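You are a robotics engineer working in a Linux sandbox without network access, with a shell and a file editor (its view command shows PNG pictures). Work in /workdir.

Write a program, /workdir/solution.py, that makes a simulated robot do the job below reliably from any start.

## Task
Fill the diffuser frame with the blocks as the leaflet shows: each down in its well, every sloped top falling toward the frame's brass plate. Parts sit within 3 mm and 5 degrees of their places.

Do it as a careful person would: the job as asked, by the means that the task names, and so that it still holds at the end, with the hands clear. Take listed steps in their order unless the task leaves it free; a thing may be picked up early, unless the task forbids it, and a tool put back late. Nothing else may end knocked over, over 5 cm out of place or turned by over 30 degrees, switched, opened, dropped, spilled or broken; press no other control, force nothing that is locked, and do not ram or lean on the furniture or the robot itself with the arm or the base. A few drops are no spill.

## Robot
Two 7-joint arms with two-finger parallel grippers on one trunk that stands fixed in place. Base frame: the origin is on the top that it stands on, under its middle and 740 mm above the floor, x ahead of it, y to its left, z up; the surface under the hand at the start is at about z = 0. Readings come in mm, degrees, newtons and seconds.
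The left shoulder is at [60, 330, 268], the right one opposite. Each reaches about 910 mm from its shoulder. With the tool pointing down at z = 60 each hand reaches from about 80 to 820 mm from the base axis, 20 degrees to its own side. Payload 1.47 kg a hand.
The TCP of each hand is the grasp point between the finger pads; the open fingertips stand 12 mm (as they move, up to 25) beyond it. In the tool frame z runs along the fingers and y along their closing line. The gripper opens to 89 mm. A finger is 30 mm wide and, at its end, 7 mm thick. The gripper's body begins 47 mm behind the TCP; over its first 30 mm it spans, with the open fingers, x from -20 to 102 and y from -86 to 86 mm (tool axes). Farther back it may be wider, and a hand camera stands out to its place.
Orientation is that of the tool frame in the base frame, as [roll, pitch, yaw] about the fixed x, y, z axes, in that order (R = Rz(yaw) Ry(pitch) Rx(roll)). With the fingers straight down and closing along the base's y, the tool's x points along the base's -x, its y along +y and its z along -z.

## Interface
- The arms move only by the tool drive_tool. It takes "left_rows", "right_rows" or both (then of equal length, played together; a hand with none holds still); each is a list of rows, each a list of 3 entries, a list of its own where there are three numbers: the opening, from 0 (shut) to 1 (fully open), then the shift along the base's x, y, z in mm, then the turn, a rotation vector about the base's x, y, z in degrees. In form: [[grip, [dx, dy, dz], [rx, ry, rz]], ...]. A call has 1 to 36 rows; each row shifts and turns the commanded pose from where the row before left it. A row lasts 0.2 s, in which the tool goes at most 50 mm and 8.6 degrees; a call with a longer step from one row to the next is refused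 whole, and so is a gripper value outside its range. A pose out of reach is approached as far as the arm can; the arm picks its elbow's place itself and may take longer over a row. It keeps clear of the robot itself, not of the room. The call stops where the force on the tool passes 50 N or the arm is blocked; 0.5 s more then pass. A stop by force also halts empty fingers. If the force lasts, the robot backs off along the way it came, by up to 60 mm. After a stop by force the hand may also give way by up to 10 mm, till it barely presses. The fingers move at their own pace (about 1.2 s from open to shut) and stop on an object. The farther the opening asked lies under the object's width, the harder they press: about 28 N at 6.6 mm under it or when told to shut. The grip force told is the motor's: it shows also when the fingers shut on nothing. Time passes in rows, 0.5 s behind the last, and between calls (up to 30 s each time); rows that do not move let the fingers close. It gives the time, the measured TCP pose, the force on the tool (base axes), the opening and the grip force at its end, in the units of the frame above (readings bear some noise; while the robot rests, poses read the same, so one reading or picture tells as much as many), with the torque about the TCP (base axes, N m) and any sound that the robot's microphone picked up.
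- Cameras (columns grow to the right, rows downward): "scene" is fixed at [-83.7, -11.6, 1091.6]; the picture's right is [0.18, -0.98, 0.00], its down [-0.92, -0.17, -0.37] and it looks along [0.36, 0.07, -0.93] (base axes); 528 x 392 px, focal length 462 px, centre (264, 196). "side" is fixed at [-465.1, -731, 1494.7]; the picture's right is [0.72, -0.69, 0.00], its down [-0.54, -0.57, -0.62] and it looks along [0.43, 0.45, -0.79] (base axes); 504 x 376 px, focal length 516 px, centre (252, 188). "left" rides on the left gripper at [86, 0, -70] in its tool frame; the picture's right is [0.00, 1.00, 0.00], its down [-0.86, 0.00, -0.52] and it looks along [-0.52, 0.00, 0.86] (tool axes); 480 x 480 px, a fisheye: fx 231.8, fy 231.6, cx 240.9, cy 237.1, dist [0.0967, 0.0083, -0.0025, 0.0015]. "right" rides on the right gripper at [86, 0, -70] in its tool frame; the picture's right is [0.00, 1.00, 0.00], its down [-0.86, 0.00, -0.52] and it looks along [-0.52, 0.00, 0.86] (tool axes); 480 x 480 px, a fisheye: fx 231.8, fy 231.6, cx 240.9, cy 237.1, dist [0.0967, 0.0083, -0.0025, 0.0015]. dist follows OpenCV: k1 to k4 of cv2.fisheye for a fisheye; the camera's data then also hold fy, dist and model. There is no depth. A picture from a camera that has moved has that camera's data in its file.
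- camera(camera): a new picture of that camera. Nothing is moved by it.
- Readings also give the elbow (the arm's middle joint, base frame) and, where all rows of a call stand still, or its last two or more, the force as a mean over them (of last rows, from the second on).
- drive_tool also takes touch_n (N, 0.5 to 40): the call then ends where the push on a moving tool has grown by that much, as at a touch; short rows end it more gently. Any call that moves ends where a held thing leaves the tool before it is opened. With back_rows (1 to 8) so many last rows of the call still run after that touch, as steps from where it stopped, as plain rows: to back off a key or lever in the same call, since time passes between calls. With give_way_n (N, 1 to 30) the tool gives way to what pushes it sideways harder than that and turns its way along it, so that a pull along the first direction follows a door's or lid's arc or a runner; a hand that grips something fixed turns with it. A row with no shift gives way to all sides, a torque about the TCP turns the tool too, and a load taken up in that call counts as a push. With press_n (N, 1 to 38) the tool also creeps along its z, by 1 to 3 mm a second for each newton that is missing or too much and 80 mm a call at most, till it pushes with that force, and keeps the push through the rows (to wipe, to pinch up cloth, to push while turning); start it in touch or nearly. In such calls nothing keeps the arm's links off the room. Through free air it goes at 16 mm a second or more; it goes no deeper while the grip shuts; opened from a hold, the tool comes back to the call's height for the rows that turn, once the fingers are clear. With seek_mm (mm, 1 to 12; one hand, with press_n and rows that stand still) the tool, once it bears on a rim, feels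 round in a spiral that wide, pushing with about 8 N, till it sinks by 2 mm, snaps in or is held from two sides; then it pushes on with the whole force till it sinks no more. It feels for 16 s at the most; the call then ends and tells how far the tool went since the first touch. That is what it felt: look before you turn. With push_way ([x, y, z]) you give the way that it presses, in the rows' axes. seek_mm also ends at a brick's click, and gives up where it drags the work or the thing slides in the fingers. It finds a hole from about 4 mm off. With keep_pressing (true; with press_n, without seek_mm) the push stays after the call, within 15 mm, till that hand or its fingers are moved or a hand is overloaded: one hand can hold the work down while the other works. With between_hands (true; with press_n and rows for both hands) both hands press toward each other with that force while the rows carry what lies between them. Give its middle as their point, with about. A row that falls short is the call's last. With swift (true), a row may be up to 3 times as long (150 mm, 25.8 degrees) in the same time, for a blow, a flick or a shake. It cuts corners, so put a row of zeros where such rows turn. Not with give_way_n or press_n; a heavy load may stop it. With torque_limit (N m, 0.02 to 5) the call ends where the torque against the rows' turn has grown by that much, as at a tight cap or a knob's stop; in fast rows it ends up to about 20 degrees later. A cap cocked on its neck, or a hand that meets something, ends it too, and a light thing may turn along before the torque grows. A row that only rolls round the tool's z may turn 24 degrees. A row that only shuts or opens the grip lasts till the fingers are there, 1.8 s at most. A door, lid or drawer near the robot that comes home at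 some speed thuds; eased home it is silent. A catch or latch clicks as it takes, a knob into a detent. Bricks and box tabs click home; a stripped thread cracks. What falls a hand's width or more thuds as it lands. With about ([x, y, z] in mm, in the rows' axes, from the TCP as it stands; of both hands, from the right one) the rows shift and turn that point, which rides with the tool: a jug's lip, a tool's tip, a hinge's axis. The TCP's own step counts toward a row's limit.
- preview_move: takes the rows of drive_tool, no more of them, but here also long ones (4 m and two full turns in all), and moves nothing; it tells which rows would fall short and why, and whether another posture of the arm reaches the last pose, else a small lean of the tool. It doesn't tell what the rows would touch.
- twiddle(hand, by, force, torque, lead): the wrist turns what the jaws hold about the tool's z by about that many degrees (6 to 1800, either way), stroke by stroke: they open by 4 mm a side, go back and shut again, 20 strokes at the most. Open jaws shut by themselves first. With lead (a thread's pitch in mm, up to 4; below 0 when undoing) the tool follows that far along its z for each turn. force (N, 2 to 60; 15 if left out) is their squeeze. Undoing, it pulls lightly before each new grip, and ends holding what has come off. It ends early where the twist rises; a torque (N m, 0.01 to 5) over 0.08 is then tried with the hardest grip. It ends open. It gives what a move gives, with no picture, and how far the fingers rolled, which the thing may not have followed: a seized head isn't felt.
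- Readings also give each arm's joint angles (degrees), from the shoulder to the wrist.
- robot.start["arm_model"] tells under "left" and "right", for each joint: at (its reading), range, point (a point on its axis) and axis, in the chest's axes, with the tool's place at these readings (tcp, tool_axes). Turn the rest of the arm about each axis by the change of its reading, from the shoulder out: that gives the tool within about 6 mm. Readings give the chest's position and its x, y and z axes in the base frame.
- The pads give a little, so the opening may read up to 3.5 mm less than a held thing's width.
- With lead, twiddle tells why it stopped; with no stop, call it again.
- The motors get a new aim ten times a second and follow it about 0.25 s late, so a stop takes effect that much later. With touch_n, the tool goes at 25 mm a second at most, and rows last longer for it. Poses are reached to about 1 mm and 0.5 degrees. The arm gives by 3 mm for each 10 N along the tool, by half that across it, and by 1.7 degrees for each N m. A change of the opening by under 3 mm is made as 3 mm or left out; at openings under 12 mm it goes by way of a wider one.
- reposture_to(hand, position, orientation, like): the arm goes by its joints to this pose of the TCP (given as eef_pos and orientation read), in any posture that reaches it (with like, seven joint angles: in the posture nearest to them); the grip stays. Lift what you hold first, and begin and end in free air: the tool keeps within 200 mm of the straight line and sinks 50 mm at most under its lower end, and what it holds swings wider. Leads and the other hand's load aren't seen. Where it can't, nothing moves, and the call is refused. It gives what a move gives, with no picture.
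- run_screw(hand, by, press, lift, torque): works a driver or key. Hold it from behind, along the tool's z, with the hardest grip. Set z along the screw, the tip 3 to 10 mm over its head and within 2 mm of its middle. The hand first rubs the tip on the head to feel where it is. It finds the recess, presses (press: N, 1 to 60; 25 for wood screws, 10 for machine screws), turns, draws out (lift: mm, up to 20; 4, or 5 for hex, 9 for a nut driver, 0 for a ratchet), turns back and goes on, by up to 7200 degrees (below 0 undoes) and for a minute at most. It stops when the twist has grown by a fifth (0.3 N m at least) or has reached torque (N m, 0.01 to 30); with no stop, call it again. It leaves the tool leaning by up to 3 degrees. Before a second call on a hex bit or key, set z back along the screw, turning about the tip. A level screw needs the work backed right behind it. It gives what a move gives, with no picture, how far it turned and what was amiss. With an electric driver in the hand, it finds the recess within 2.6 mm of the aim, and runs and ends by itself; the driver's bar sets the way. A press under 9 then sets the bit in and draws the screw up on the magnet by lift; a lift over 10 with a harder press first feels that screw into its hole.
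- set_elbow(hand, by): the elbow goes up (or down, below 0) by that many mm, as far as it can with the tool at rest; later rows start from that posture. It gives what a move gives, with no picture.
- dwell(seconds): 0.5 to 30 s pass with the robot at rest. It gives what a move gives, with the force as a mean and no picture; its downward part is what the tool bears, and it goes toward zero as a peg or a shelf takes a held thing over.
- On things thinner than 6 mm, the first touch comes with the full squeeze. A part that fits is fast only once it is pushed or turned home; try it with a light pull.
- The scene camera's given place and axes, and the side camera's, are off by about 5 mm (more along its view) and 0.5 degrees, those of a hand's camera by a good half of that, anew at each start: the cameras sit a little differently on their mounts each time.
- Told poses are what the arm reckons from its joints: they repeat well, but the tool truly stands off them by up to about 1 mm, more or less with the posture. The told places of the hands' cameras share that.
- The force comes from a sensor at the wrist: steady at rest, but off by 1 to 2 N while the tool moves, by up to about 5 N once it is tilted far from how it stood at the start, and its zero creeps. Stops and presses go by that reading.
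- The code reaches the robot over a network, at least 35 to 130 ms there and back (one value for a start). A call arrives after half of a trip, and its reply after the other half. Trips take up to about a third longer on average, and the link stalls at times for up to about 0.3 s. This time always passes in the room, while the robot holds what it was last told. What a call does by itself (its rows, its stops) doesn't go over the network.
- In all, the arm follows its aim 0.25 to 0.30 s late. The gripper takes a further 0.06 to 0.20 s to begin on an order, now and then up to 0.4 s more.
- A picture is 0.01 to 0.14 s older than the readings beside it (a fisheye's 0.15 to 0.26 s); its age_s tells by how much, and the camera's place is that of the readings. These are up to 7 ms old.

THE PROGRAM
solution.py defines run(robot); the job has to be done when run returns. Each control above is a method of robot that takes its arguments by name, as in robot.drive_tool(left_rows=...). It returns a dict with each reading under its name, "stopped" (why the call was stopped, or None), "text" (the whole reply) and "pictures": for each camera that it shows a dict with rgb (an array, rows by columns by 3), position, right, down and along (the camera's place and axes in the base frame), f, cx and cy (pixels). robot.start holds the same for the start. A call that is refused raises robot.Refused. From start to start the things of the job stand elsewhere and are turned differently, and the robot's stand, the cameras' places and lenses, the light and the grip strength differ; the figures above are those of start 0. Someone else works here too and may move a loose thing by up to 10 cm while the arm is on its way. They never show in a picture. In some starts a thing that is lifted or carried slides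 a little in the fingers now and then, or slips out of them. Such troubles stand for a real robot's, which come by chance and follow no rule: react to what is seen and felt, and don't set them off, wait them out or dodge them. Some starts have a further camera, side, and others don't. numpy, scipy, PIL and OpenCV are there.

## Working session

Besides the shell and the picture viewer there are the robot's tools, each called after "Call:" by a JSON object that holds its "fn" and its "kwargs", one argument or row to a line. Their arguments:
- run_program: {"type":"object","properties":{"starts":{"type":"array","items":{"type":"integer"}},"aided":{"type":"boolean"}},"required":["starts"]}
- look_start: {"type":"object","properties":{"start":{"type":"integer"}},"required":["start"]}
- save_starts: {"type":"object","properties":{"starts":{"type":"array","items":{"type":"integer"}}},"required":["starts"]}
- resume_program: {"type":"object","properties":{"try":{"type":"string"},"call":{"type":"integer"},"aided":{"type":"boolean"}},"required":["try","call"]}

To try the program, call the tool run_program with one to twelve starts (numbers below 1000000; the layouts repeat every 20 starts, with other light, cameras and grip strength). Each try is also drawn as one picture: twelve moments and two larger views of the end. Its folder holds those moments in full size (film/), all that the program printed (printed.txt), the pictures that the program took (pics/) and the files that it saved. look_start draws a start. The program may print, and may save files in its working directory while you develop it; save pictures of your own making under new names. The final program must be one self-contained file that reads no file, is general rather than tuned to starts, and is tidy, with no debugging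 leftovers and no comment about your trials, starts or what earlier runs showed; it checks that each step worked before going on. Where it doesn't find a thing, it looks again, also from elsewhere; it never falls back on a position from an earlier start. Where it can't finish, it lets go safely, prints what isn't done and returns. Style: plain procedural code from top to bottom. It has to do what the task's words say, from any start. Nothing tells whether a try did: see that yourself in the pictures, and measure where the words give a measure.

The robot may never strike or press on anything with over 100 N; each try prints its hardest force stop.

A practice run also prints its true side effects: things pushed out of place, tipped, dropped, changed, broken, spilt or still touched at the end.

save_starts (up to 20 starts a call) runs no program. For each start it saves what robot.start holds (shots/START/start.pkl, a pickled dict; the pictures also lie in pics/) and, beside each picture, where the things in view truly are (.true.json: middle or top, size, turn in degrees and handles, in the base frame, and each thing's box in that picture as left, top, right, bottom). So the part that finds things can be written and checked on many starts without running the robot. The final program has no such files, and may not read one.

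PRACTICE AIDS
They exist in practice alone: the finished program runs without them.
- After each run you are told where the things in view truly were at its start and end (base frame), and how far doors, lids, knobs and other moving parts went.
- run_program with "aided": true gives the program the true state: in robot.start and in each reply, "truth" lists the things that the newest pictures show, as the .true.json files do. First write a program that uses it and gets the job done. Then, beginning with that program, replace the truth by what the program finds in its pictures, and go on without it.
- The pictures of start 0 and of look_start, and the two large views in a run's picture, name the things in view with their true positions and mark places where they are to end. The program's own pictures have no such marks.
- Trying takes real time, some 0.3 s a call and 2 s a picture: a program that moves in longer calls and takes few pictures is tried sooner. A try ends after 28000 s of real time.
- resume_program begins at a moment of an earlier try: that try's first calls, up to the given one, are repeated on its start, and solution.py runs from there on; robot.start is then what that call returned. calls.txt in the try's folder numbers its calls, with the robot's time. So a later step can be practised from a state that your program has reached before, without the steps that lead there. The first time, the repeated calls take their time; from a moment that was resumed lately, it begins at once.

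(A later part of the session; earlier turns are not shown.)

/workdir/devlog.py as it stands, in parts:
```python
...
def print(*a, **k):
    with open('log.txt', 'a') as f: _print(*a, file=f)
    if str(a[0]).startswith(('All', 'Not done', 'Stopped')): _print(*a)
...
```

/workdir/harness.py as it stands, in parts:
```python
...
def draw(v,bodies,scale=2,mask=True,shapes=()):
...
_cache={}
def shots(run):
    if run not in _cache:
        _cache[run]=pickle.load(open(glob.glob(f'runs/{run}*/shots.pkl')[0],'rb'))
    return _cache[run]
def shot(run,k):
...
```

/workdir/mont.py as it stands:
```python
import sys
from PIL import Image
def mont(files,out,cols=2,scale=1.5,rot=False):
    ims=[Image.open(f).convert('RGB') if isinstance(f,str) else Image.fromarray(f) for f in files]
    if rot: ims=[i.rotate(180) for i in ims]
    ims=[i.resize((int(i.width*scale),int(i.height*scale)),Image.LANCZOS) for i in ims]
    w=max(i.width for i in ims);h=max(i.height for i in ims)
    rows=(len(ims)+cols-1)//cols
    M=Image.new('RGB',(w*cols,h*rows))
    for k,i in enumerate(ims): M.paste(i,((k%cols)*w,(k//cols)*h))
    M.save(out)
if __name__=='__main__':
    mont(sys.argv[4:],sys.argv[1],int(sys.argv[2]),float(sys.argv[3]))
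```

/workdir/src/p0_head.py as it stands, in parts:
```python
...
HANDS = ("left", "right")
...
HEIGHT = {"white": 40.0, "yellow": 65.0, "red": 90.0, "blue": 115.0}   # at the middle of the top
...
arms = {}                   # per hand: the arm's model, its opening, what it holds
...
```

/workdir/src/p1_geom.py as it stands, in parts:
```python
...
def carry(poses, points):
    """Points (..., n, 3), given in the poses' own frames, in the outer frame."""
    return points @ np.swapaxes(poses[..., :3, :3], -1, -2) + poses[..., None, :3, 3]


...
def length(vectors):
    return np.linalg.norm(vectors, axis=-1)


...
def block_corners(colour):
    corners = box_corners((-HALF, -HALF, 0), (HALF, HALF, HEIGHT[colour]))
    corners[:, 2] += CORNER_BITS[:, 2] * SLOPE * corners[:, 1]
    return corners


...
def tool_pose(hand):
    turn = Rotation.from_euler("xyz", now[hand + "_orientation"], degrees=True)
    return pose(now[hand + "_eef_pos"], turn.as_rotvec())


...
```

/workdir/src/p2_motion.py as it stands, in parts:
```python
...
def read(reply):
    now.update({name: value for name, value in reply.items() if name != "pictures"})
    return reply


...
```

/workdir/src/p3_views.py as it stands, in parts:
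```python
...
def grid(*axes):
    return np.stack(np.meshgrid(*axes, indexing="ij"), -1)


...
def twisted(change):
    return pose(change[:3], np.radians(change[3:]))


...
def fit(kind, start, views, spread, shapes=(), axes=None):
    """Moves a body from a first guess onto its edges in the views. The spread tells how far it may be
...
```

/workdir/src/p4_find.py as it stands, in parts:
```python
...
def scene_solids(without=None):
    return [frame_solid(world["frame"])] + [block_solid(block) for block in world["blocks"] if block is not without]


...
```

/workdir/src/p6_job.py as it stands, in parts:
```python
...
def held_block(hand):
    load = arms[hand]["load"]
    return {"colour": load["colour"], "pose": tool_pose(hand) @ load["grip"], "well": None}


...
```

```bash
cd /workdir; f() { awk -v a=$2 -v b=$3 '{t=substr($0,2,4)+0} t>=a && t<=b' runs/012_start$1/log.txt | sed 's/ | true.*err/ err/' | cut -c1-175; echo; }; f 13 735 856; f 14 690 772; f 17 780 846; f 15 625 766
```

```text
[ 744| 664]    confirm #93 True blue None (81.4 -171.7 20.0) yaw 66.9 tilt 90.0 score 0.84 n 99 rolled [0.73]  err [-1.6, 1.3, -0.0]
[ 752| 667]    confirm #94 True blue None (81.3 -171.8 20.0) yaw 66.9 tilt 90.0 score 0.69 n 198 rolled [0.5]  err [-1.7, 1.2, -0.0]
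[ 766| 676]    grip #95 moved 1.3 [0.6, 0.61, 0.42] (333.0 -151.5 213.5) yaw -0.1 tilt 0.3  err [0.0, 0.5, 0.5]
[ 774| 681]    grip #96 moved 0.6 [0.6, 0.6, 0.37] (333.1 -152.1 89.9) yaw 0.0 tilt 0.2  err [0.1, 0.9, -0.1]
[ 778| 684]    drive off [-0.4, 0.1, 1.5] F [0.2, -0.4, 0.8] w 40.0 stopped in row 12 (right hand): the force on the tool changed by as much as was asked; the
[ 783| 687]    confirm #97 True blue None (332.3 -152.9 68.4) yaw 0.1 tilt 0.0 score 0.63 n 41 rolled [0.4]  err [-0.7, 1.1, -0.6]
[ 783| 689] MOVE blue right (332.3 -152.9 68.4) yaw 0.1 tilt 0.0 lean 0>0 along depth 46 open 60 cost -4.4 -> (0, 1)
[ 792| 693]    confirm #98 True blue None (333.0 -153.5 68.4) yaw 0.1 tilt 0.0 score 0.81 n 102 rolled [0.65]  err [-0.0, 0.5, -0.6]
[ 798| 696]    confirm #99 True blue None (332.9 -153.7 68.4) yaw 0.1 tilt 0.0 score 0.82 n 204 rolled [0.65]  err [-0.1, 0.3, -0.6]
[ 810| 704]    grip #100 moved 1.6 [0.63, 0.63, 0.5] (373.4 101.4 215.4) yaw -90.1 tilt 0.1  err [-0.6, -0.6, 0.4]
[ 810| 704]    frame moved 1.1 score 0.58 n 111 (328.6 103.0 7.9) yaw -90.0 tilt 0.0  err [-0.4, 1.0, -0.1]
[ 817| 710]    grip #101 moved 3.4 [0.52, 0.58, 0.45] (374.2 104.3 102.3) yaw -89.9 tilt 1.9  err [0.2, 1.3, 1.3]
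[ 817| 710]    frame moved 0.9 score 0.69 n 49 (329.4 102.6 7.9) yaw -90.5 tilt 0.0  err [0.4, 0.6, -0.1]
[ 822| 713]    drive off [0.0, 5.5, 13.0] F [-0.3, -0.3, 0.2] w 40.0 stopped in row 12 (right hand): the force on the tool changed by as much as was asked; the
[ 826| 718]    grip #102 moved 12.2 [0.54, 0.64, 0.57] (374.4 100.9 215.8) yaw -90.7 tilt 9.2  err [-0.6, -0.1, 0.8]
[ 826| 718]    frame moved 1.2 score 0.57 n 96 (328.4 103.2 7.4) yaw -89.9 tilt 0.0  err [-0.6, 1.2, -0.6]
[ 828| 721]    grip #103 moved 0.6 [0.63, 0.63, 0.55] (373.2 103.3 214.0) yaw -90.0 tilt 0.1  err [-0.8, -0.7, 0.0]
[ 828| 721]    frame moved 0.3 score 0.59 n 113 (328.5 103.1 7.1) yaw -90.0 tilt 0.0  err [-0.5, 1.1, -0.9]
[ 836| 727]    grip #104 moved 9.9 [0.51, 0.57, 0.57] (373.9 103.1 110.0) yaw -89.9 tilt 0.5  err [-0.1, 0.1, 10.0]
[ 836| 727]    frame moved 1.1 score 0.73 n 52 (329.4 102.5 7.1) yaw -90.5 tilt 0.0  err [0.4, 0.5, -0.9]
[ 840| 730]    grip #105 moved 9.8 [0.52, 0.65, 0.55] (374.8 102.4 204.7) yaw -90.5 tilt 0.1  err [-0.2, 0.4, 0.7]
[ 840| 730]    frame moved 1.1 score 0.61 n 107 (328.7 103.3 7.2) yaw -90.0 tilt 0.0  err [-0.3, 1.3, -0.8]
[ 843| 733]    grip #106 moved 0.2 [0.63, 0.65, 0.54] (374.3 103.4 214.3) yaw -90.0 tilt 0.1  err [-0.7, 0.4, 0.3]
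[ 843| 733]    frame moved 0.3 score 0.63 n 107 (328.6 103.4 7.0) yaw -90.0 tilt 0.0  err [-0.4, 1.4, -1.0]
[ 851| 739]    grip #107 moved 10.0 [0.53, 0.57, 0.58] (374.2 103.3 110.6) yaw -90.1 tilt 0.2  err [-0.8, 0.3, 9.6]
[ 851| 739]    frame moved 1.2 score 0.74 n 53 (329.5 102.6 7.1) yaw -90.4 tilt 0.0  err [0.5, 0.6, -0.9]
[ 855| 744]    grip #108 moved 10.1 [0.54, 0.65, 0.54] (374.5 102.8 204.0) yaw -90.6 tilt 0.1  err [-0.5, -0.2, 0.0]
[ 855| 744]    frame moved 1.2 score 0.62 n 106 (328.5 103.1 7.3) yaw -90.0 tilt 0.0  err [-0.5, 1.1, -0.7]
[ 855| 744] GET CLEAR right Trouble('the block does not go down into its place')

[ 692| 605]    confirm #81 True blue None (329.0 56.7 80.7) yaw -89.2 tilt 0.0 score 0.77 n 54 rolled [0.45]  err [0.0, -0.3, -0.3]
[ 692| 608] MOVE blue right (28.9 -220.7 60.4) yaw 47.1 tilt 0.0 lean 16>16 across depth 34 open 60 cost -3.0 -> (0, 1)
[ 701| 612]    confirm #82 True blue None (29.5 -221.0 60.4) yaw 48.7 tilt 0.0 score 0.77 n 105 rolled [0.65]  err [0.5, 0.0, -0.6]
[ 708| 616]    confirm #83 True blue None (29.8 -221.0 60.4) yaw 49.0 tilt 0.0 score 0.72 n 210 rolled [0.64]  err [0.8, 0.0, -0.6]
[ 721| 623]    grip #84 moved 1.0 [0.56, 0.59, 0.44] (375.2 102.0 214.5) yaw -90.1 tilt 0.1  err [0.2, -0.0, -0.5]
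[ 721| 623]    frame moved 0.5 score 0.61 n 192 (329.2 102.2 8.1) yaw -90.0 tilt 0.0  err [0.2, 0.2, 0.1]
[ 729| 628]    grip #85 moved 2.0 [0.77, 0.77, 0.58] (374.5 102.3 102.6) yaw -90.0 tilt 0.5  err [0.5, -0.7, 0.6]
[ 729| 628]    frame moved 0.3 score 0.65 n 156 (329.1 101.9 8.0) yaw -90.0 tilt 0.0  err [0.1, -0.1, 0.0]
[ 734| 631]    drive off [0.6, 0.9, 1.4] F [-0.8, -2.0, 2.1] w 40.0 None
[ 737| 633]    confirm #86 True blue None (374.5 102.5 80.4) yaw -90.3 tilt 0.0 score 0.72 n 90 rolled [0.47]  err [0.5, -0.5, -0.6]
[ 737| 649] MOVE blue left (83.1 471.6 20.0) yaw 65.4 tilt 90.0 lean 45>45 across depth 62 open 60 cost -3.5 -> (333.6 -154.3 8.0) yaw 90.0 tilt 0.0
[ 754| 657]    confirm #87 True blue None (83.4 471.1 20.0) yaw 66.2 tilt 90.0 score 0.90 n 90 rolled [0.71]  err [2.4, -0.9, -0.0]
[ 761| 661]    confirm #88 True blue None (83.1 471.0 20.0) yaw 66.2 tilt 90.0 score 0.88 n 151 rolled [0.77]  err [2.1, -1.0, -0.0]
[ 770| 680] GET CLEAR left Trouble('no way found for the left arm')

[ 785| 717]    grip #104 moved 3.6 [0.59, 0.6, 0.4] (378.8 53.2 102.0) yaw -90.1 tilt 1.2  err [-0.2, -2.8, 0.0]
[ 785| 717]    frame moved 0.8 score 0.46 n 42 (378.9 100.2 8.3) yaw -89.9 tilt 0.0  err [0.9, -1.8, 0.3]
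[ 789| 720]    drive off [0.1, -0.8, 0.7] F [-1.5, -3.9, 3.7] w 40.1 None
[ 793| 723]    confirm #105 True blue None (378.8 56.4 80.7) yaw -89.2 tilt 0.0 score 0.64 n 56 rolled [0.41]  err [-0.2, -1.6, -0.3]
[ 793| 726] MOVE blue right (141.9 -103.3 20.0) yaw 103.0 tilt 90.0 lean 15>75 along depth 60 open 60 cost -3.6 -> (338.1 -154.3 8.0) yaw -90.0 tilt 0.0
[ 803| 731]    confirm #106 True blue None (140.6 -104.2 20.0) yaw 108.0 tilt 90.0 score 0.73 n 102 rolled [0.64]  err [-1.4, -1.2, -0.0]
[ 810| 734]    confirm #107 True blue None (140.6 -104.1 20.0) yaw 139.5 tilt 90.0 score 0.66 n 204 rolled [0.52]  err [-1.4, -1.1, -0.0]
[ 822| 744]    grip #108 moved 2.1 [0.67, 0.67, 0.46] (338.3 -154.8 213.3) yaw -89.7 tilt 0.6  err [0.3, -0.8, -0.7]
[ 829| 748]    drive off [-0.5, 0.1, 7.5] F [-0.3, -0.6, 0.7] w 40.1 stopped in row 13 (right hand): the force on the tool changed by as much as was asked; the
[ 833| 753]    grip #109 moved 3.1 [0.31, 0.31, 0.32] (337.7 -154.8 211.9) yaw -89.7 tilt 0.9  err [0.7, 0.2, 23.9]
[ 840| 758]    drive off [0.2, 0.3, 3.6] F [-0.2, -0.6, 1.9] w 40.1 stopped in row 13 (right hand): the force on the tool changed by as much as was asked; the
[ 844| 763]    grip #110 moved 155.4 [0.16, 0.34, 0.49] (337.7 -154.9 190.7) yaw -0.2 tilt 179.6  err [0.7, -0.9, 0.7]
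[ 844| 763] GET CLEAR right Trouble("the blue block can't be taken to its place in this grip")

[ 626| 563] tour 12 views up to #82
[ 626| 569]    confirm #82 False red (2, 0) (328.7 11.4 67.9) yaw -89.9 tilt 0.0 score 0.10 n 299 rolled [0.1]  err [0.7, -25.6, 6.9]
[ 626| 574] survey done #83 frame (328.5 101.8 8.0) yaw -89.9 tilt 0.0  err [0.5, -0.2, 0.0] missing [0, 0, 0, 0] seated 9
[ 626| 577] MOVE red left (318.1 467.1 55.9) yaw -93.6 tilt 0.0 lean 0>0 across depth 46 open 60 cost -4.4 -> (-2, 1)
[ 641| 583]    confirm #83 True red None (318.3 467.1 55.9) yaw -93.1 tilt 0.0 score 0.83 n 93 rolled [0.65]  err [-0.7, 0.1, -0.1]
[ 647| 587]    confirm #84 True red None (318.3 466.9 55.9) yaw -93.1 tilt 0.0 score 0.81 n 186 rolled [0.61]  err [-0.7, -0.1, -0.1]
[ 658| 593]    grip #85 moved 1.4 [0.62, 0.63, 0.58] (373.6 191.2 202.7) yaw -90.2 tilt 0.3  err [-0.4, -0.8, 0.7]
[ 658| 593]    frame moved 0.8 score 0.58 n 213 (328.8 101.8 8.8) yaw -89.9 tilt 0.0  err [0.8, -0.2, 0.8]
[ 666| 599]    grip #86 moved 1.5 [0.57, 0.59, 0.52] (373.3 192.9 88.8) yaw -90.1 tilt 1.1  err [-0.7, -1.1, -0.2]
[ 666| 599]    frame moved 0.8 score 0.63 n 166 (328.0 101.9 8.5) yaw -89.8 tilt 0.0  err [-0.0, -0.1, 0.5]
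[ 670| 602]    drive off [1.2, -0.0, 0.8] F [-1.3, 0.8, 4.2] w 40.0 None
[ 674| 605]    confirm #87 True red None (373.6 192.1 68.4) yaw -89.4 tilt 0.0 score 0.67 n 78 rolled [0.43]  err [-0.4, -0.9, 0.4]
[ 674| 625] MOVE red right (294.8 -119.9 28.0) yaw 68.5 tilt 90.0 lean 15>75 along depth 48 open 60 cost -3.6 -> (333.2 -153.8 8.0) yaw -90.0 tilt 0.0
[ 689| 631]    confirm #88 True red None (295.7 -120.0 28.0) yaw 66.1 tilt 90.0 score 0.87 n 90 rolled [0.77]  err [1.7, 0.0, -0.0]
[ 696| 635]    confirm #89 True red None (295.8 -120.0 28.0) yaw 58.9 tilt 90.0 score 0.81 n 180 rolled [0.61]  err [1.8, 0.0, -0.0]
[ 710| 644]    grip #90 moved 1.9 [0.76, 0.77, 0.48] (333.0 -153.5 200.0) yaw -90.0 tilt 0.3  err [-0.0, 0.5, 0.0]
[ 718| 649]    grip #91 moved 0.1 [0.79, 0.79, 0.45] (333.2 -153.7 76.9) yaw -90.1 tilt 0.4  err [0.2, 0.3, -0.1]
[ 722| 651]    drive off [0.5, -0.3, 1.2] F [0.0, -0.6, 1.3] w 40.0 stopped in row 11 (right hand): the force on the tool changed by as much as was asked; the
[ 727| 654]    confirm #92 True red None (333.5 -154.3 55.9) yaw -90.1 tilt 0.0 score 0.89 n 45 rolled [0.5]  err [-0.5, -0.3, -0.1]
[ 727| 670] MOVE red right (333.5 -154.3 55.9) yaw -90.1 tilt 0.0 lean 0>0 across depth 25 open 60 cost -4.5 -> (2, 0)
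[ 740| 675]    confirm #93 True red None (333.8 -154.4 55.9) yaw -90.4 tilt 0.0 score 0.87 n 93 rolled [0.68]  err [-0.2, -0.4, -0.1]
[ 747| 678]    confirm #94 True red None (334.0 -154.4 55.9) yaw -90.3 tilt 0.0 score 0.86 n 186 rolled [0.65]  err [0.0, -0.4, -0.1]
[ 758| 684]    grip #95 moved 0.7 [0.68, 0.68, 0.58] (328.3 10.3 202.3) yaw -89.9 tilt 0.2  err [0.3, -0.7, -0.7]
[ 758| 684]    frame moved 1.7 score 0.53 n 101 (329.3 102.4 7.5) yaw -89.9 tilt 0.0  err [1.3, 0.4, -0.5]
[ 764| 688]    drive off [-0.2, 0.6, 40.5] F [-0.5, -1.1, 1.3] w 40.0 stopped in row 9 (right hand): the force on the tool changed by as much as was asked; the 
[ 764| 688] GET CLEAR right Trouble("the red block can't be taken to its place in this grip")
```

```bash
cd /workdir; cat > t_dbg.py <<'E'
exec(open('harness.py').read())
ims=[]
for run,k in (('012_start13',100),('012_start13',101),('012_start13',104),('012_start17',108),('012_start17',109),('012_start15',95)):
    v=shot(run,k); h=v['camera']; b=held_block(h)
    ims.append(draw(v,[(b['colour'],b['pose'])],2,shapes=scene_solids())[60:760,200:760])
cv2.imwrite('pics/a.png',np.vstack([np.hstack(ims[:3]),np.hstack(ims[3:])])[...,::-1])
E
python t_dbg.py
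```

```text
(no output)
```

View /workdir/pics/a.png

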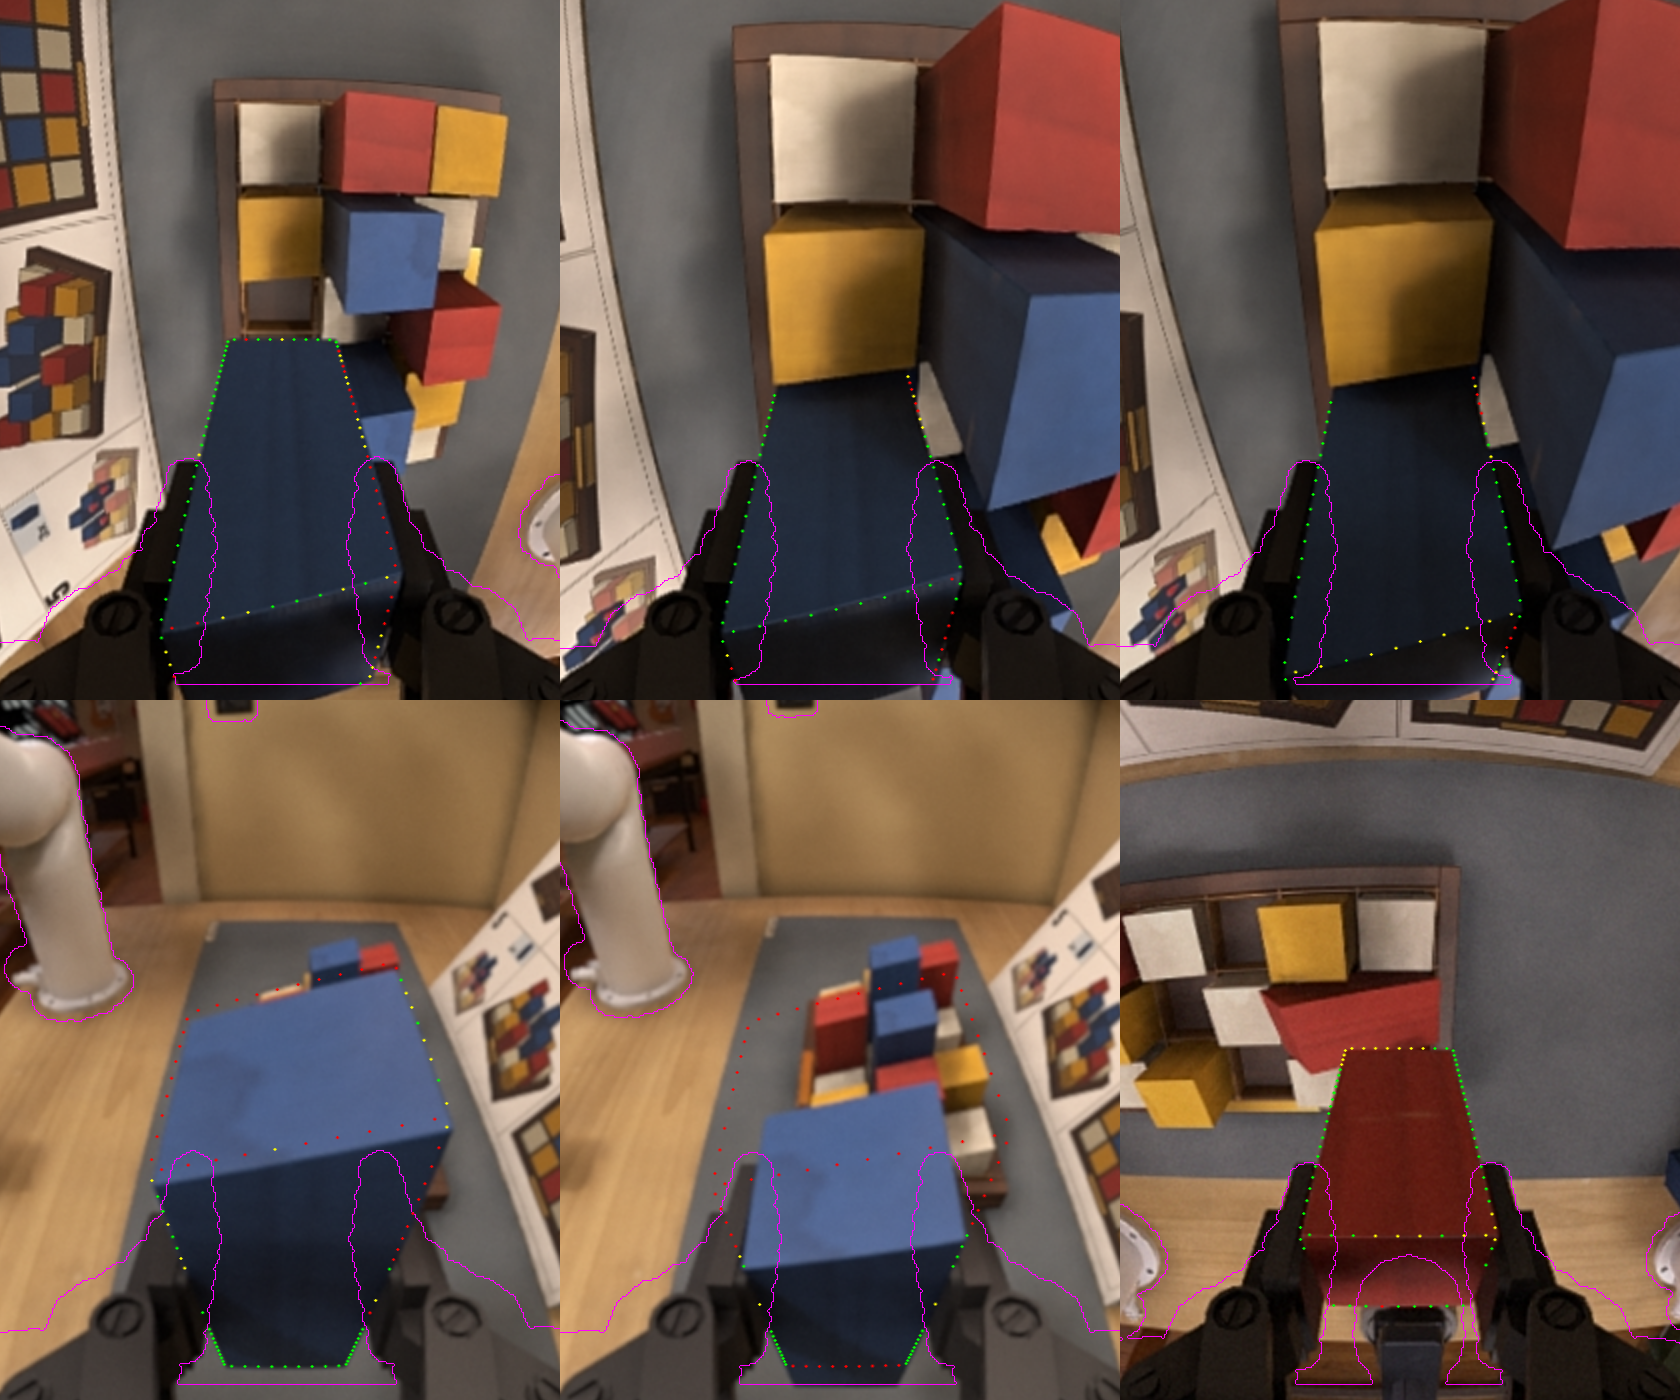

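```bash
cd /workdir; cat > t_grip.py <<'E'
exec(open('harness.py').read())
import os
out=[]
for run in sys.argv[2:]:
    S=shots(run)
    for k,sh in enumerate(S):
        h=sh['cam']
        if h not in HANDS or not sh['arms'][h]['load'] or not sh['truth']: continue
        if abs(sh['now'][h+'_gripper_width']-40)>6: continue
        v=shot(run,k); b=held_block(h); tool=tool_pose(h); c=b['colour']; shapes=scene_solids()
        second=k>0 and S[k-1]['arms'][h]['load'] is not None
        spread=(5,1.5,5,0.4,6,0.4)
        cen=lambda at: carry(at,np.array([[0,0,HEIGHT[c]/2+2.9]]))[0]
        t=min(v['truth'],key=lambda t:length(cen(b['pose'])-t['centre']))
        fits=[fit(c,b['pose'],[v],(.01,)*6,shapes,tool), fit(c,b['pose'],[v],spread,shapes,tool)]
        for sl in grid([-24,-16,-8,0,8,16,24],[0],[-8,0,8,16,24],[0],[-14,0,14],[0]).reshape(-1,6):
            fits.append(fit(c,tool@twisted(sl)@arms[h]['load']['grip'],[v],spread,shapes,tool))
        out.append(dict(run=run,k=k,c=c,second=second,tool=tool,prev=b['pose'],true=np.array(t['centre']),tilt=t['tilt'],fits=fits))
    _cache.pop(run)
pickle.dump(out,open(sys.argv[1],'wb'))
E
export OMP_NUM_THREADS=1 OPENBLAS_NUM_THREADS=1
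(timeout 570 python t_grip.py /tmp/g1.pkl 012_start13 012_start17 012_start15 012_start11 011_start4 > /tmp/o1 2>&1 &
timeout 570 python t_grip.py /tmp/g2.pkl 011_start6 011_start7 010_start0 012_start18 011_start3 > /tmp/o2 2>&1 ; wait); cat /tmp/o1 /tmp/o2; ls -la /tmp/g?.pkl
```

```text
-rw-r--r-- 1 agent agent 3839838 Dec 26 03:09 /tmp/g1.pkl
-rw-r--r-- 1 agent agent 3579896 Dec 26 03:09 /tmp/g2.pkl
```

```bash
cd /workdir; cat > t_grip2.py <<'E'
exec(open('harness.py').read())
D=pickle.load(open('/tmp/g1.pkl','rb'))+pickle.load(open('/tmp/g2.pkl','rb'))
print(len(D))
def cen(c,at): return carry(at,np.array([[0,0,HEIGHT[c]/2+2.9]]))[0]
def mv(c,a,b): return length(carry(a,block_corners(c))-carry(b,block_corners(c))).max()
gains=[]
for d in D:
    c=d['c']; F=d['fits']; sc=np.array([f[1]*f[2]/(f[2]+8) for f in F]); m=np.array([mv(c,f[0],d['prev']) for f in F])
    up=np.array([max(0,cen(c,f[0])[2]-cen(c,d['prev'])[2]) for f in F])
    pen=sc-0.003*m-0.006*up
    j=pen[1:].argmax()+1
    e=lambda at: length(cen(c,at)-d['true'])
    gains.append((d['second'],e(d['prev']),e(F[1][0]),e(F[j][0]),sc[0],sc[1],sc[j],m[j],pen[j]-sc[0]))
    if e(d['prev'])>3.5 or e(F[j][0])>3.2 or (d['second'] and (m[j]>2.5 or pen[j]-sc[0]>0.06)):
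        print(d['run'][2:],d['k'],c[:3],'2nd' if d['second'] else '1st','z%3.0f'%d['prev'][2,3],'err prev %.1f local %.1f best %.1f | s0 %.2f local %.2f best %.2f n %d moved %.1f'%(e(d['prev']),e(F[1][0]),e(F[j][0]),sc[0],sc[1],sc[j],F[j][2],m[j]))
G=np.array(gains,float)
for s in (0,1):
    g=G[(G[:,0]==s)&(G[:,1]<3.5)]; print(s,len(g),'rms prev/local/best',np.sqrt((g[:,1:4]**2).mean(0)).round(2).tolist(),'gain pct',np.percentile(g[:,8],[50,90,99,100]).round(3).tolist())
E
python t_grip2.py
```

```text
371
2_start13 25 whi 2nd z 42 err prev 1.3 local 1.0 best 1.0 | s0 0.51 local 0.63 best 0.64 n 61 moved 0.6
2_start13 40 whi 2nd z 43 err prev 1.7 local 2.7 best 2.6 | s0 0.55 local 0.70 best 0.71 n 51 moved 1.2
2_start13 45 yel 2nd z 42 err prev 0.8 local 1.0 best 1.0 | s0 0.43 local 0.64 best 0.66 n 47 moved 2.1
2_start13 55 yel 2nd z 42 err prev 1.3 local 1.8 best 1.8 | s0 0.56 local 0.66 best 0.66 n 73 moved 0.7
2_start13 65 red 2nd z 41 err prev 1.8 local 1.8 best 1.0 | s0 0.59 local 0.61 best 0.71 n 48 moved 2.2
2_start13 66 red 2nd z154 err prev 7.4 local 1.0 best 0.3 | s0 0.56 local 0.72 best 0.75 n 55 moved 7.6
2_start13 67 red 2nd z155 err prev 0.7 local 0.8 best 0.6 | s0 0.60 local 0.64 best 0.75 n 55 moved 0.9
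2_start13 68 red 2nd z 41 err prev 0.9 local 0.3 best 1.0 | s0 0.43 local 0.60 best 0.72 n 44 moved 0.6
2_start13 69 red 2nd z154 err prev 7.3 local 1.1 best 1.1 | s0 0.49 local 0.72 best 0.75 n 55 moved 8.4
2_start13 70 red 2nd z155 err prev 0.7 local 0.8 best 0.7 | s0 0.66 local 0.64 best 0.76 n 55 moved 0.3
2_start13 71 red 2nd z 41 err prev 1.4 local 1.1 best 1.6 | s0 0.54 local 0.61 best 0.72 n 44 moved 0.4
2_start13 81 red 2nd z 43 err prev 0.8 local 1.0 best 1.0 | s0 0.59 local 0.72 best 0.72 n 93 moved 0.9
2_start13 86 blu 2nd z 42 err prev 0.4 local 0.3 best 0.3 | s0 0.50 local 0.69 best 0.70 n 79 moved 0.7
2_start13 96 blu 2nd z 30 err prev 1.2 local 0.9 best 0.9 | s0 0.47 local 0.60 best 0.60 n 85 moved 0.6
2_start13 101 blu 2nd z 41 err prev 0.9 local 1.3 best 1.7 | s0 0.54 local 0.52 best 0.59 n 65 moved 2.7
2_start13 102 blu 2nd z154 err prev 1.9 local 4.0 best 1.0 | s0 0.23 local 0.54 best 0.64 n 81 moved 12.2
2_start13 103 blu 2nd z154 err prev 0.8 local 1.0 best 1.0 | s0 0.57 local 0.63 best 0.63 n 83 moved 0.5
2_start13 104 blu 2nd z 40 err prev 0.3 local 0.8 best 1.4 | s0 0.51 local 0.51 best 0.53 n 57 moved 2.7
2_start13 105 blu 2nd z154 err prev 10.3 local 7.8 best 0.8 | s0 0.42 local 0.52 best 0.65 n 84 moved 9.8
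2_start13 108 blu 2nd z154 err prev 10.1 local 4.9 best 0.5 | s0 0.49 local 0.54 best 0.65 n 84 moved 10.1
2_start13 109 blu 2nd z154 err prev 1.5 local 0.6 best 0.4 | s0 0.32 local 0.69 best 0.70 n 83 moved 1.3
2_start13 110 blu 2nd z 29 err prev 0.7 local 0.8 best 0.9 | s0 0.45 local 0.70 best 0.71 n 83 moved 0.9
2_start13 127 blu 2nd z 40 err prev 0.6 local 0.7 best 0.8 | s0 0.46 local 0.56 best 0.56 n 61 moved 1.0
2_start17 20 whi 2nd z 42 err prev 1.2 local 1.4 best 1.4 | s0 0.53 local 0.66 best 0.68 n 55 moved 1.4
2_start17 25 whi 2nd z 42 err prev 1.1 local 1.7 best 1.7 | s0 0.54 local 0.62 best 0.62 n 53 moved 1.1
2_start17 30 whi 2nd z 41 err prev 2.3 local 2.0 best 2.1 | s0 0.41 local 0.58 best 0.58 n 57 moved 0.9
2_start17 35 whi 2nd z 43 err prev 1.5 local 1.7 best 1.6 | s0 0.43 local 0.58 best 0.59 n 56 moved 1.7
2_start17 39 whi 1st z154 err prev 4.8 local 0.8 best 0.4 | s0 0.16 local 0.44 best 0.57 n 55 moved 5.6
2_start17 40 whi 2nd z 42 err prev 1.0 local 1.5 best 1.7 | s0 0.47 local 0.70 best 0.71 n 54 moved 1.0
2_start17 45 yel 2nd z 41 err prev 2.3 local 2.9 best 3.1 | s0 0.52 local 0.67 best 0.69 n 48 moved 2.5
2_start17 64 yel 2nd z 41 err prev 2.2 local 2.0 best 2.6 | s0 0.33 local 0.56 best 0.59 n 70 moved 1.4
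2_start17 69 yel 2nd z 42 err prev 2.0 local 1.9 best 1.8 | s0 0.56 local 0.73 best 0.74 n 57 moved 1.3
2_start17 74 yel 2nd z 20 err prev 1.7 local 2.0 best 1.7 | s0 0.37 local 0.61 best 0.62 n 39 moved 3.4
2_start17 79 yel 2nd z 43 err prev 2.4 local 1.9 best 1.8 | s0 0.47 local 0.72 best 0.73 n 60 moved 1.5
2_start17 84 red 2nd z 41 err prev 2.1 local 2.0 best 3.4 | s0 0.46 local 0.67 best 0.72 n 53 moved 4.9
2_start17 89 red 2nd z 42 err prev 1.9 local 1.9 best 2.0 | s0 0.54 local 0.65 best 0.65 n 57 moved 0.5
2_start17 94 red 2nd z 41 err prev 4.4 local 1.0 best 1.0 | s0 0.34 local 0.63 best 0.64 n 92 moved 3.6
2_start17 99 blu 2nd z 40 err prev 1.2 local 1.6 best 1.6 | s0 0.55 local 0.62 best 0.62 n 69 moved 1.4
2_start17 104 blu 2nd z 42 err prev 0.8 local 2.8 best 3.0 | s0 0.46 local 0.59 best 0.60 n 48 moved 4.2
2_start17 109 blu 2nd z154 err prev 26.5 local 23.9 best 1.1 | s0 0.23 local 0.31 best 0.75 n 81 moved 27.3
2_start17 110 blu 2nd z154 err prev 24.8 local 21.0 best 1.4 | s0 0.29 local 0.16 best 0.75 n 90 moved 25.1
2_start17 111 blu 2nd z174 err prev 0.6 local 1.6 best 1.6 | s0 0.38 local 0.45 best 0.45 n 78 moved 2.0
2_start17 112 blu 2nd z154 err prev 2.7 local 1.8 best 1.9 | s0 0.24 local 0.75 best 0.75 n 85 moved 6.1
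2_start17 130 blu 2nd z 40 err prev 1.9 local 2.7 best 3.4 | s0 0.46 local 0.52 best 0.56 n 59 moved 3.9
2_start15 20 whi 2nd z 42 err prev 1.7 local 1.4 best 1.4 | s0 0.54 local 0.67 best 0.67 n 57 moved 0.7
2_start15 25 whi 2nd z 41 err prev 1.8 local 1.9 best 1.9 | s0 0.60 local 0.71 best 0.71 n 58 moved 0.7
2_start15 39 whi 1st z154 err prev 11.2 local 11.6 best 0.9 | s0 0.11 local 0.18 best 0.53 n 55 moved 12.8
2_start15 41 whi 2nd z 43 err prev 1.1 local 1.5 best 1.4 | s0 0.40 local 0.64 best 0.65 n 57 moved 1.7
2_start15 46 yel 2nd z 42 err prev 1.2 local 1.3 best 1.1 | s0 0.57 local 0.67 best 0.68 n 66 moved 0.7
2_start15 51 yel 2nd z 40 err prev 1.2 local 1.4 best 1.3 | s0 0.57 local 0.66 best 0.68 n 53 moved 1.6
2_start15 56 yel 2nd z 43 err prev 0.7 local 0.6 best 0.5 | s0 0.62 local 0.68 best 0.68 n 69 moved 1.1
2_start15 60 yel 1st z154 err prev 30.1 local 28.7 best 1.2 | s0 0.11 local 0.19 best 0.51 n 66 moved 31.4
2_start15 62 yel 2nd z 43 err prev 0.4 local 1.2 best 1.1 | s0 0.56 local 0.68 best 0.68 n 69 moved 1.0
2_start15 67 red 2nd z 40 err prev 1.4 local 1.2 best 1.2 | s0 0.42 local 0.72 best 0.72 n 55 moved 0.8
2_start15 86 red 2nd z 42 err prev 1.6 local 1.3 best 1.4 | s0 0.47 local 0.57 best 0.58 n 93 moved 1.7
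2_start15 128 red 2nd z 40 err prev 1.4 local 1.5 best 1.5 | s0 0.58 local 0.71 best 0.72 n 48 moved 1.1
2_start11 44 whi 2nd z 41 err prev 2.4 local 2.7 best 2.6 | s0 0.49 local 0.62 best 0.63 n 60 moved 0.5
2_start11 48 whi 1st z154 err prev 8.2 local 2.1 best 2.2 | s0 0.04 local 0.43 best 0.62 n 59 moved 7.6
2_start11 49 whi 2nd z154 err prev 2.5 local 2.6 best 2.6 | s0 0.52 local 0.64 best 0.64 n 60 moved 0.5
2_start11 55 yel 2nd z 22 err prev 0.5 local 0.4 best 0.5 | s0 0.63 local 0.70 best 0.70 n 61 moved 0.4
2_start11 59 whi 1st z174 err prev 11.7 local 2.0 best 2.4 | s0 0.06 local 0.55 best 0.55 n 55 moved 13.3
2_start11 60 whi 2nd z175 err prev 1.9 local 1.0 best 2.2 | s0 0.34 local 0.51 best 0.55 n 56 moved 2.8
2_start11 61 whi 2nd z 42 err prev 2.7 local 1.3 best 1.3 | s0 0.30 local 0.45 best 0.45 n 57 moved 4.8
2_start11 65 whi 1st z154 err prev 13.0 local 11.6 best 1.5 | s0 0.14 local 0.19 best 0.60 n 52 moved 14.1
2_start11 66 whi 2nd z154 err prev 1.8 local 1.4 best 1.4 | s0 0.51 local 0.63 best 0.63 n 52 moved 0.6
2_start11 67 whi 2nd z 21 err prev 0.9 local 1.4 best 1.4 | s0 0.45 local 0.58 best 0.58 n 52 moved 1.0
2_start11 72 whi 2nd z 41 err prev 1.2 local 1.8 best 1.7 | s0 0.59 local 0.66 best 0.67 n 59 moved 1.3
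2_start11 77 yel 2nd z 41 err prev 1.6 local 1.6 best 1.7 | s0 0.61 local 0.72 best 0.72 n 61 moved 0.4
2_start11 82 yel 2nd z 40 err prev 2.4 local 2.8 best 2.8 | s0 0.49 local 0.61 best 0.61 n 68 moved 0.6
2_start11 87 yel 2nd z 42 err prev 1.6 local 1.4 best 1.4 | s0 0.55 local 0.70 best 0.70 n 63 moved 1.0
2_start11 96 yel 1st z154 err prev 1.5 local 4.0 best 4.0 | s0 0.02 local 0.62 best 0.62 n 26 moved 5.1
2_start11 97 yel 2nd z 30 err prev 3.9 local 4.0 best 4.0 | s0 0.52 local 0.59 best 0.59 n 25 moved 1.1
2_start11 106 red 1st z154 err prev 36.0 local 42.3 best 2.2 | s0 0.35 local 0.41 best 0.56 n 83 moved 36.0
2_start11 107 red 2nd z154 err prev 2.2 local 1.6 best 1.7 | s0 0.52 local 0.72 best 0.72 n 81 moved 3.8
2_start11 108 red 2nd z 40 err prev 1.1 local 0.6 best 0.7 | s0 0.62 local 0.71 best 0.71 n 68 moved 1.4
2_start11 113 red 2nd z 42 err prev 0.7 local 1.0 best 0.9 | s0 0.61 local 0.67 best 0.68 n 41 moved 1.3
2_start11 118 red 2nd z 42 err prev 1.5 local 1.9 best 1.8 | s0 0.57 local 0.66 best 0.69 n 84 moved 0.6
2_start11 123 blu 2nd z 41 err prev 0.5 local 0.6 best 0.6 | s0 0.56 local 0.64 best 0.65 n 69 moved 0.8
2_start11 128 blu 2nd z 42 err prev 1.3 local 1.2 best 1.1 | s0 0.50 local 0.71 best 0.71 n 91 moved 0.9
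2_start11 133 blu 2nd z 40 err prev 2.1 local 1.7 best 1.7 | s0 0.39 local 0.57 best 0.57 n 51 moved 0.9
1_start4 34 whi 2nd z 40 err prev 2.9 local 3.1 best 3.1 | s0 0.58 local 0.74 best 0.74 n 60 moved 0.6
1_start4 38 whi 1st z154 err prev 4.2 local 1.1 best 1.0 | s0 0.16 local 0.59 best 0.59 n 54 moved 4.4
1_start4 39 whi 2nd z 41 err prev 0.6 local 1.1 best 1.0 | s0 0.57 local 0.64 best 0.65 n 53 moved 1.3
1_start4 43 whi 1st z154 err prev 6.1 local 2.1 best 1.7 | s0 0.06 local 0.53 best 0.70 n 57 moved 6.0
1_start4 44 whi 2nd z 41 err prev 2.1 local 1.9 best 1.9 | s0 0.58 local 0.66 best 0.68 n 58 moved 0.5
1_start4 49 whi 2nd z 42 err prev 1.4 local 1.8 best 1.8 | s0 0.59 local 0.73 best 0.73 n 54 moved 0.7
1_start4 54 whi 2nd z 41 err prev 3.2 local 2.8 best 2.7 | s0 0.25 local 0.70 best 0.71 n 59 moved 2.5
1_start4 58 yel 1st z154 err prev 4.8 local 0.7 best 0.7 | s0 0.24 local 0.63 best 0.63 n 70 moved 4.9
1_start4 59 yel 2nd z 41 err prev 0.6 local 0.6 best 0.4 | s0 0.60 local 0.69 best 0.70 n 55 moved 1.3
1_start4 64 yel 2nd z 41 err prev 2.5 local 2.0 best 2.0 | s0 0.53 local 0.75 best 0.75 n 70 moved 0.8
1_start4 74 yel 2nd z 41 err prev 2.1 local 2.1 best 2.1 | s0 0.70 local 0.76 best 0.77 n 61 moved 0.7
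1_start4 107 red 2nd z 41 err prev 1.0 local 1.2 best 1.2 | s0 0.38 local 0.69 best 0.70 n 43 moved 1.2
1_start4 117 red 2nd z 41 err prev 2.2 local 2.5 best 2.5 | s0 0.60 local 0.70 best 0.70 n 82 moved 1.0
1_start4 127 blu 2nd z 41 err prev 1.2 local 1.2 best 1.3 | s0 0.50 local 0.58 best 0.59 n 56 moved 0.7
1_start4 132 blu 2nd z 40 err prev 1.2 local 0.9 best 0.9 | s0 0.50 local 0.58 best 0.58 n 60 moved 0.6
1_start6 30 whi 2nd z 42 err prev 1.2 local 1.5 best 1.5 | s0 0.53 local 0.61 best 0.61 n 57 moved 0.7
1_start6 49 whi 2nd z 41 err prev 1.0 local 0.9 best 0.9 | s0 0.66 local 0.78 best 0.78 n 50 moved 0.4
1_start6 54 whi 2nd z 42 err prev 1.3 local 1.6 best 1.6 | s0 0.61 local 0.67 best 0.68 n 57 moved 0.9
1_start6 59 yel 2nd z 41 err prev 1.2 local 1.9 best 1.9 | s0 0.55 local 0.68 best 0.68 n 52 moved 1.9
1_start6 83 yel 2nd z 42 err prev 1.2 local 1.3 best 1.3 | s0 0.58 local 0.72 best 0.72 n 68 moved 1.1
1_start6 102 yel 2nd z 40 err prev 1.5 local 1.3 best 1.3 | s0 0.59 local 0.66 best 0.68 n 62 moved 0.4
1_start6 107 yel 2nd z 30 err prev 2.0 local 1.7 best 1.7 | s0 0.60 local 0.65 best 0.68 n 57 moved 0.4
1_start6 112 yel 2nd z 42 err prev 1.4 local 1.4 best 1.4 | s0 0.51 local 0.65 best 0.66 n 65 moved 1.1
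1_start6 122 red 2nd z 41 err prev 0.7 local 0.8 best 0.8 | s0 0.54 local 0.70 best 0.72 n 46 moved 1.4
1_start6 127 red 2nd z 41 err prev 1.7 local 1.3 best 1.3 | s0 0.56 local 0.66 best 0.67 n 93 moved 0.9
1_start6 132 blu 2nd z 42 err prev 0.5 local 1.0 best 0.9 | s0 0.49 local 0.60 best 0.64 n 76 moved 1.3
1_start6 137 blu 2nd z 42 err prev 1.6 local 1.2 best 1.2 | s0 0.66 local 0.78 best 0.79 n 93 moved 0.7
1_start6 142 blu 2nd z 49 err prev 1.8 local 1.7 best 1.7 | s0 0.58 local 0.65 best 0.65 n 86 moved 0.5
1_start6 147 blu 2nd z 30 err prev 1.6 local 1.5 best 1.3 | s0 0.57 local 0.71 best 0.72 n 66 moved 0.8
1_start7 20 whi 2nd z 40 err prev 2.7 local 2.7 best 2.8 | s0 0.59 local 0.68 best 0.69 n 60 moved 1.4
1_start7 54 whi 2nd z 41 err prev 2.2 local 2.8 best 2.7 | s0 0.52 local 0.74 best 0.75 n 61 moved 0.8
1_start7 59 yel 2nd z 42 err prev 0.6 local 0.3 best 0.5 | s0 0.52 local 0.68 best 0.69 n 52 moved 1.5
1_start7 64 yel 2nd z 42 err prev 0.7 local 0.5 best 1.4 | s0 0.43 local 0.57 best 0.65 n 38 moved 1.9
1_start7 83 yel 2nd z 41 err prev 0.7 local 0.4 best 0.4 | s0 0.60 local 0.68 best 0.68 n 71 moved 0.9
1_start7 88 yel 2nd z 40 err prev 2.5 local 2.7 best 2.7 | s0 0.60 local 0.69 best 0.69 n 80 moved 0.9
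1_start7 103 red 2nd z 40 err prev 2.5 local 2.7 best 2.6 | s0 0.59 local 0.65 best 0.65 n 89 moved 0.7
1_start7 108 blu 2nd z 41 err prev 1.0 local 1.3 best 1.3 | s0 0.56 local 0.67 best 0.67 n 73 moved 0.8
1_start7 114 blu 2nd z154 err prev 3.5 local 3.1 best 1.1 | s0 0.30 local 0.62 best 0.69 n 82 moved 10.0
1_start7 115 blu 2nd z154 err prev 1.0 local 0.9 best 0.9 | s0 0.62 local 0.70 best 0.70 n 82 moved 0.6
1_start7 117 blu 2nd z155 err prev 9.0 local 6.1 best 1.4 | s0 0.43 local 0.50 best 0.61 n 82 moved 9.5
1_start7 124 blu 2nd z 42 err prev 1.2 local 0.6 best 0.7 | s0 0.60 local 0.68 best 0.69 n 93 moved 0.9
0_start0 20 whi 2nd z 43 err prev 0.9 local 1.1 best 1.0 | s0 0.63 local 0.71 best 0.71 n 57 moved 0.6
0_start0 41 whi 2nd z 22 err prev 1.0 local 1.2 best 1.0 | s0 0.49 local 0.58 best 0.58 n 56 moved 0.5
0_start0 46 whi 2nd z 42 err prev 0.9 local 1.5 best 1.5 | s0 0.50 local 0.63 best 0.63 n 57 moved 0.9
0_start0 56 whi 2nd z 44 err prev 0.7 local 0.9 best 1.0 | s0 0.54 local 0.61 best 0.62 n 55 moved 0.8
0_start0 61 whi 2nd z 42 err prev 1.5 local 1.1 best 1.4 | s0 0.42 local 0.56 best 0.58 n 58 moved 0.3
0_start0 65 yel 1st z154 err prev 4.8 local 6.0 best 1.2 | s0 0.24 local 0.41 best 0.64 n 78 moved 5.3
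0_start0 66 yel 2nd z 42 err prev 0.9 local 1.0 best 1.0 | s0 0.50 local 0.63 best 0.63 n 78 moved 1.1
0_start0 99 yel 2nd z 43 err prev 1.5 local 0.8 best 0.8 | s0 0.44 local 0.65 best 0.66 n 53 moved 1.1
0_start0 104 yel 2nd z 44 err prev 1.3 local 1.3 best 1.4 | s0 0.37 local 0.65 best 0.66 n 59 moved 1.2
0_start0 109 yel 2nd z 41 err prev 0.8 local 1.0 best 0.9 | s0 0.55 local 0.61 best 0.61 n 66 moved 0.6
0_start0 113 yel 1st z154 err prev 4.8 local 1.3 best 1.3 | s0 0.14 local 0.77 best 0.77 n 64 moved 4.8
0_start0 119 yel 2nd z 43 err prev 1.2 local 1.6 best 1.6 | s0 0.59 local 0.67 best 0.69 n 52 moved 1.8
0_start0 124 red 2nd z 42 err prev 1.4 local 1.4 best 1.4 | s0 0.67 local 0.73 best 0.73 n 55 moved 0.8
0_start0 129 red 2nd z 42 err prev 0.9 local 0.5 best 0.4 | s0 0.52 local 0.66 best 0.67 n 54 moved 0.7
0_start0 149 blu 2nd z 30 err prev 1.4 local 1.3 best 1.3 | s0 0.67 local 0.74 best 0.74 n 38 moved 0.6
2_start18 20 whi 2nd z 41 err prev 1.3 local 2.3 best 2.3 | s0 0.60 local 0.66 best 0.67 n 55 moved 1.5
2_start18 25 whi 2nd z 41 err prev 0.7 local 1.4 best 1.4 | s0 0.55 local 0.62 best 0.63 n 54 moved 0.8
2_start18 30 whi 2nd z 41 err prev 1.3 local 2.3 best 2.3 | s0 0.57 local 0.65 best 0.66 n 55 moved 1.2
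2_start18 35 whi 2nd z 41 err prev 1.9 local 2.3 best 2.3 | s0 0.62 local 0.70 best 0.70 n 55 moved 0.8
2_start18 40 whi 2nd z 42 err prev 0.9 local 1.1 best 1.1 | s0 0.60 local 0.67 best 0.67 n 54 moved 0.9
2_start18 45 yel 2nd z 41 err prev 0.6 local 1.6 best 1.6 | s0 0.45 local 0.63 best 0.63 n 52 moved 1.8
2_start18 50 yel 2nd z 41 err prev 1.6 local 0.5 best 0.4 | s0 0.30 local 0.68 best 0.69 n 68 moved 3.6
2_start18 55 yel 2nd z 42 err prev 1.7 local 1.6 best 1.6 | s0 0.54 local 0.62 best 0.64 n 65 moved 0.8
2_start18 60 yel 2nd z 42 err prev 1.3 local 1.1 best 0.9 | s0 0.44 local 0.66 best 0.67 n 71 moved 1.8
2_start18 64 red 1st z154 err prev 4.1 local 2.6 best 0.8 | s0 0.27 local 0.51 best 0.64 n 73 moved 3.5
2_start18 65 red 2nd z 42 err prev 0.8 local 1.2 best 1.3 | s0 0.49 local 0.65 best 0.65 n 64 moved 1.2
2_start18 70 red 2nd z 41 err prev 0.5 local 0.9 best 0.8 | s0 0.51 local 0.63 best 0.64 n 57 moved 0.7
2_start18 75 red 2nd z 42 err prev 0.5 local 0.8 best 0.8 | s0 0.49 local 0.61 best 0.61 n 93 moved 1.0
2_start18 80 blu 2nd z 42 err prev 0.6 local 1.2 best 1.0 | s0 0.46 local 0.57 best 0.62 n 76 moved 0.9
2_start18 84 blu 1st z154 err prev 4.0 local 0.8 best 0.8 | s0 0.29 local 0.55 best 0.56 n 102 moved 4.6
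2_start18 85 blu 2nd z 41 err prev 0.4 local 1.1 best 1.1 | s0 0.53 local 0.65 best 0.65 n 101 moved 1.2
1_start3 25 whi 2nd z 42 err prev 2.2 local 2.3 best 2.4 | s0 0.55 local 0.63 best 0.63 n 54 moved 0.7
1_start3 35 whi 2nd z 43 err prev 1.5 local 1.8 best 1.8 | s0 0.56 local 0.69 best 0.69 n 61 moved 1.2
1_start3 59 yel 2nd z 41 err prev 2.9 local 2.6 best 2.5 | s0 0.63 local 0.68 best 0.70 n 44 moved 2.5
1_start3 64 yel 2nd z 41 err prev 0.8 local 0.3 best 0.4 | s0 0.68 local 0.76 best 0.77 n 66 moved 1.2
1_start3 69 yel 2nd z 41 err prev 1.7 local 1.4 best 1.7 | s0 0.61 local 0.71 best 0.72 n 65 moved 0.7
1_start3 74 yel 2nd z 22 err prev 2.1 local 2.0 best 2.0 | s0 0.57 local 0.66 best 0.66 n 68 moved 0.5
1_start3 79 yel 2nd z 41 err prev 2.5 local 2.8 best 2.8 | s0 0.64 local 0.76 best 0.76 n 51 moved 0.9
1_start3 84 red 2nd z 42 err prev 1.9 local 2.0 best 1.9 | s0 0.60 local 0.61 best 0.73 n 46 moved 0.3
1_start3 99 blu 2nd z 41 err prev 0.4 local 0.9 best 8.9 | s0 0.52 local 0.60 best 0.70 n 65 moved 9.4
1_start3 104 blu 2nd z 42 err prev 3.2 local 2.6 best 2.6 | s0 0.48 local 0.61 best 0.62 n 48 moved 1.5
1_start3 114 blu 2nd z 29 err prev 1.5 local 1.5 best 1.6 | s0 0.54 local 0.67 best 0.67 n 88 moved 0.4
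0 156 rms prev/local/best [1.34, 1.39, 1.4] gain pct [0.301, 0.486, 0.632, 0.677]
1 191 rms prev/local/best [1.48, 1.56, 1.7] gain pct [0.091, 0.215, 0.38, 0.5]
```

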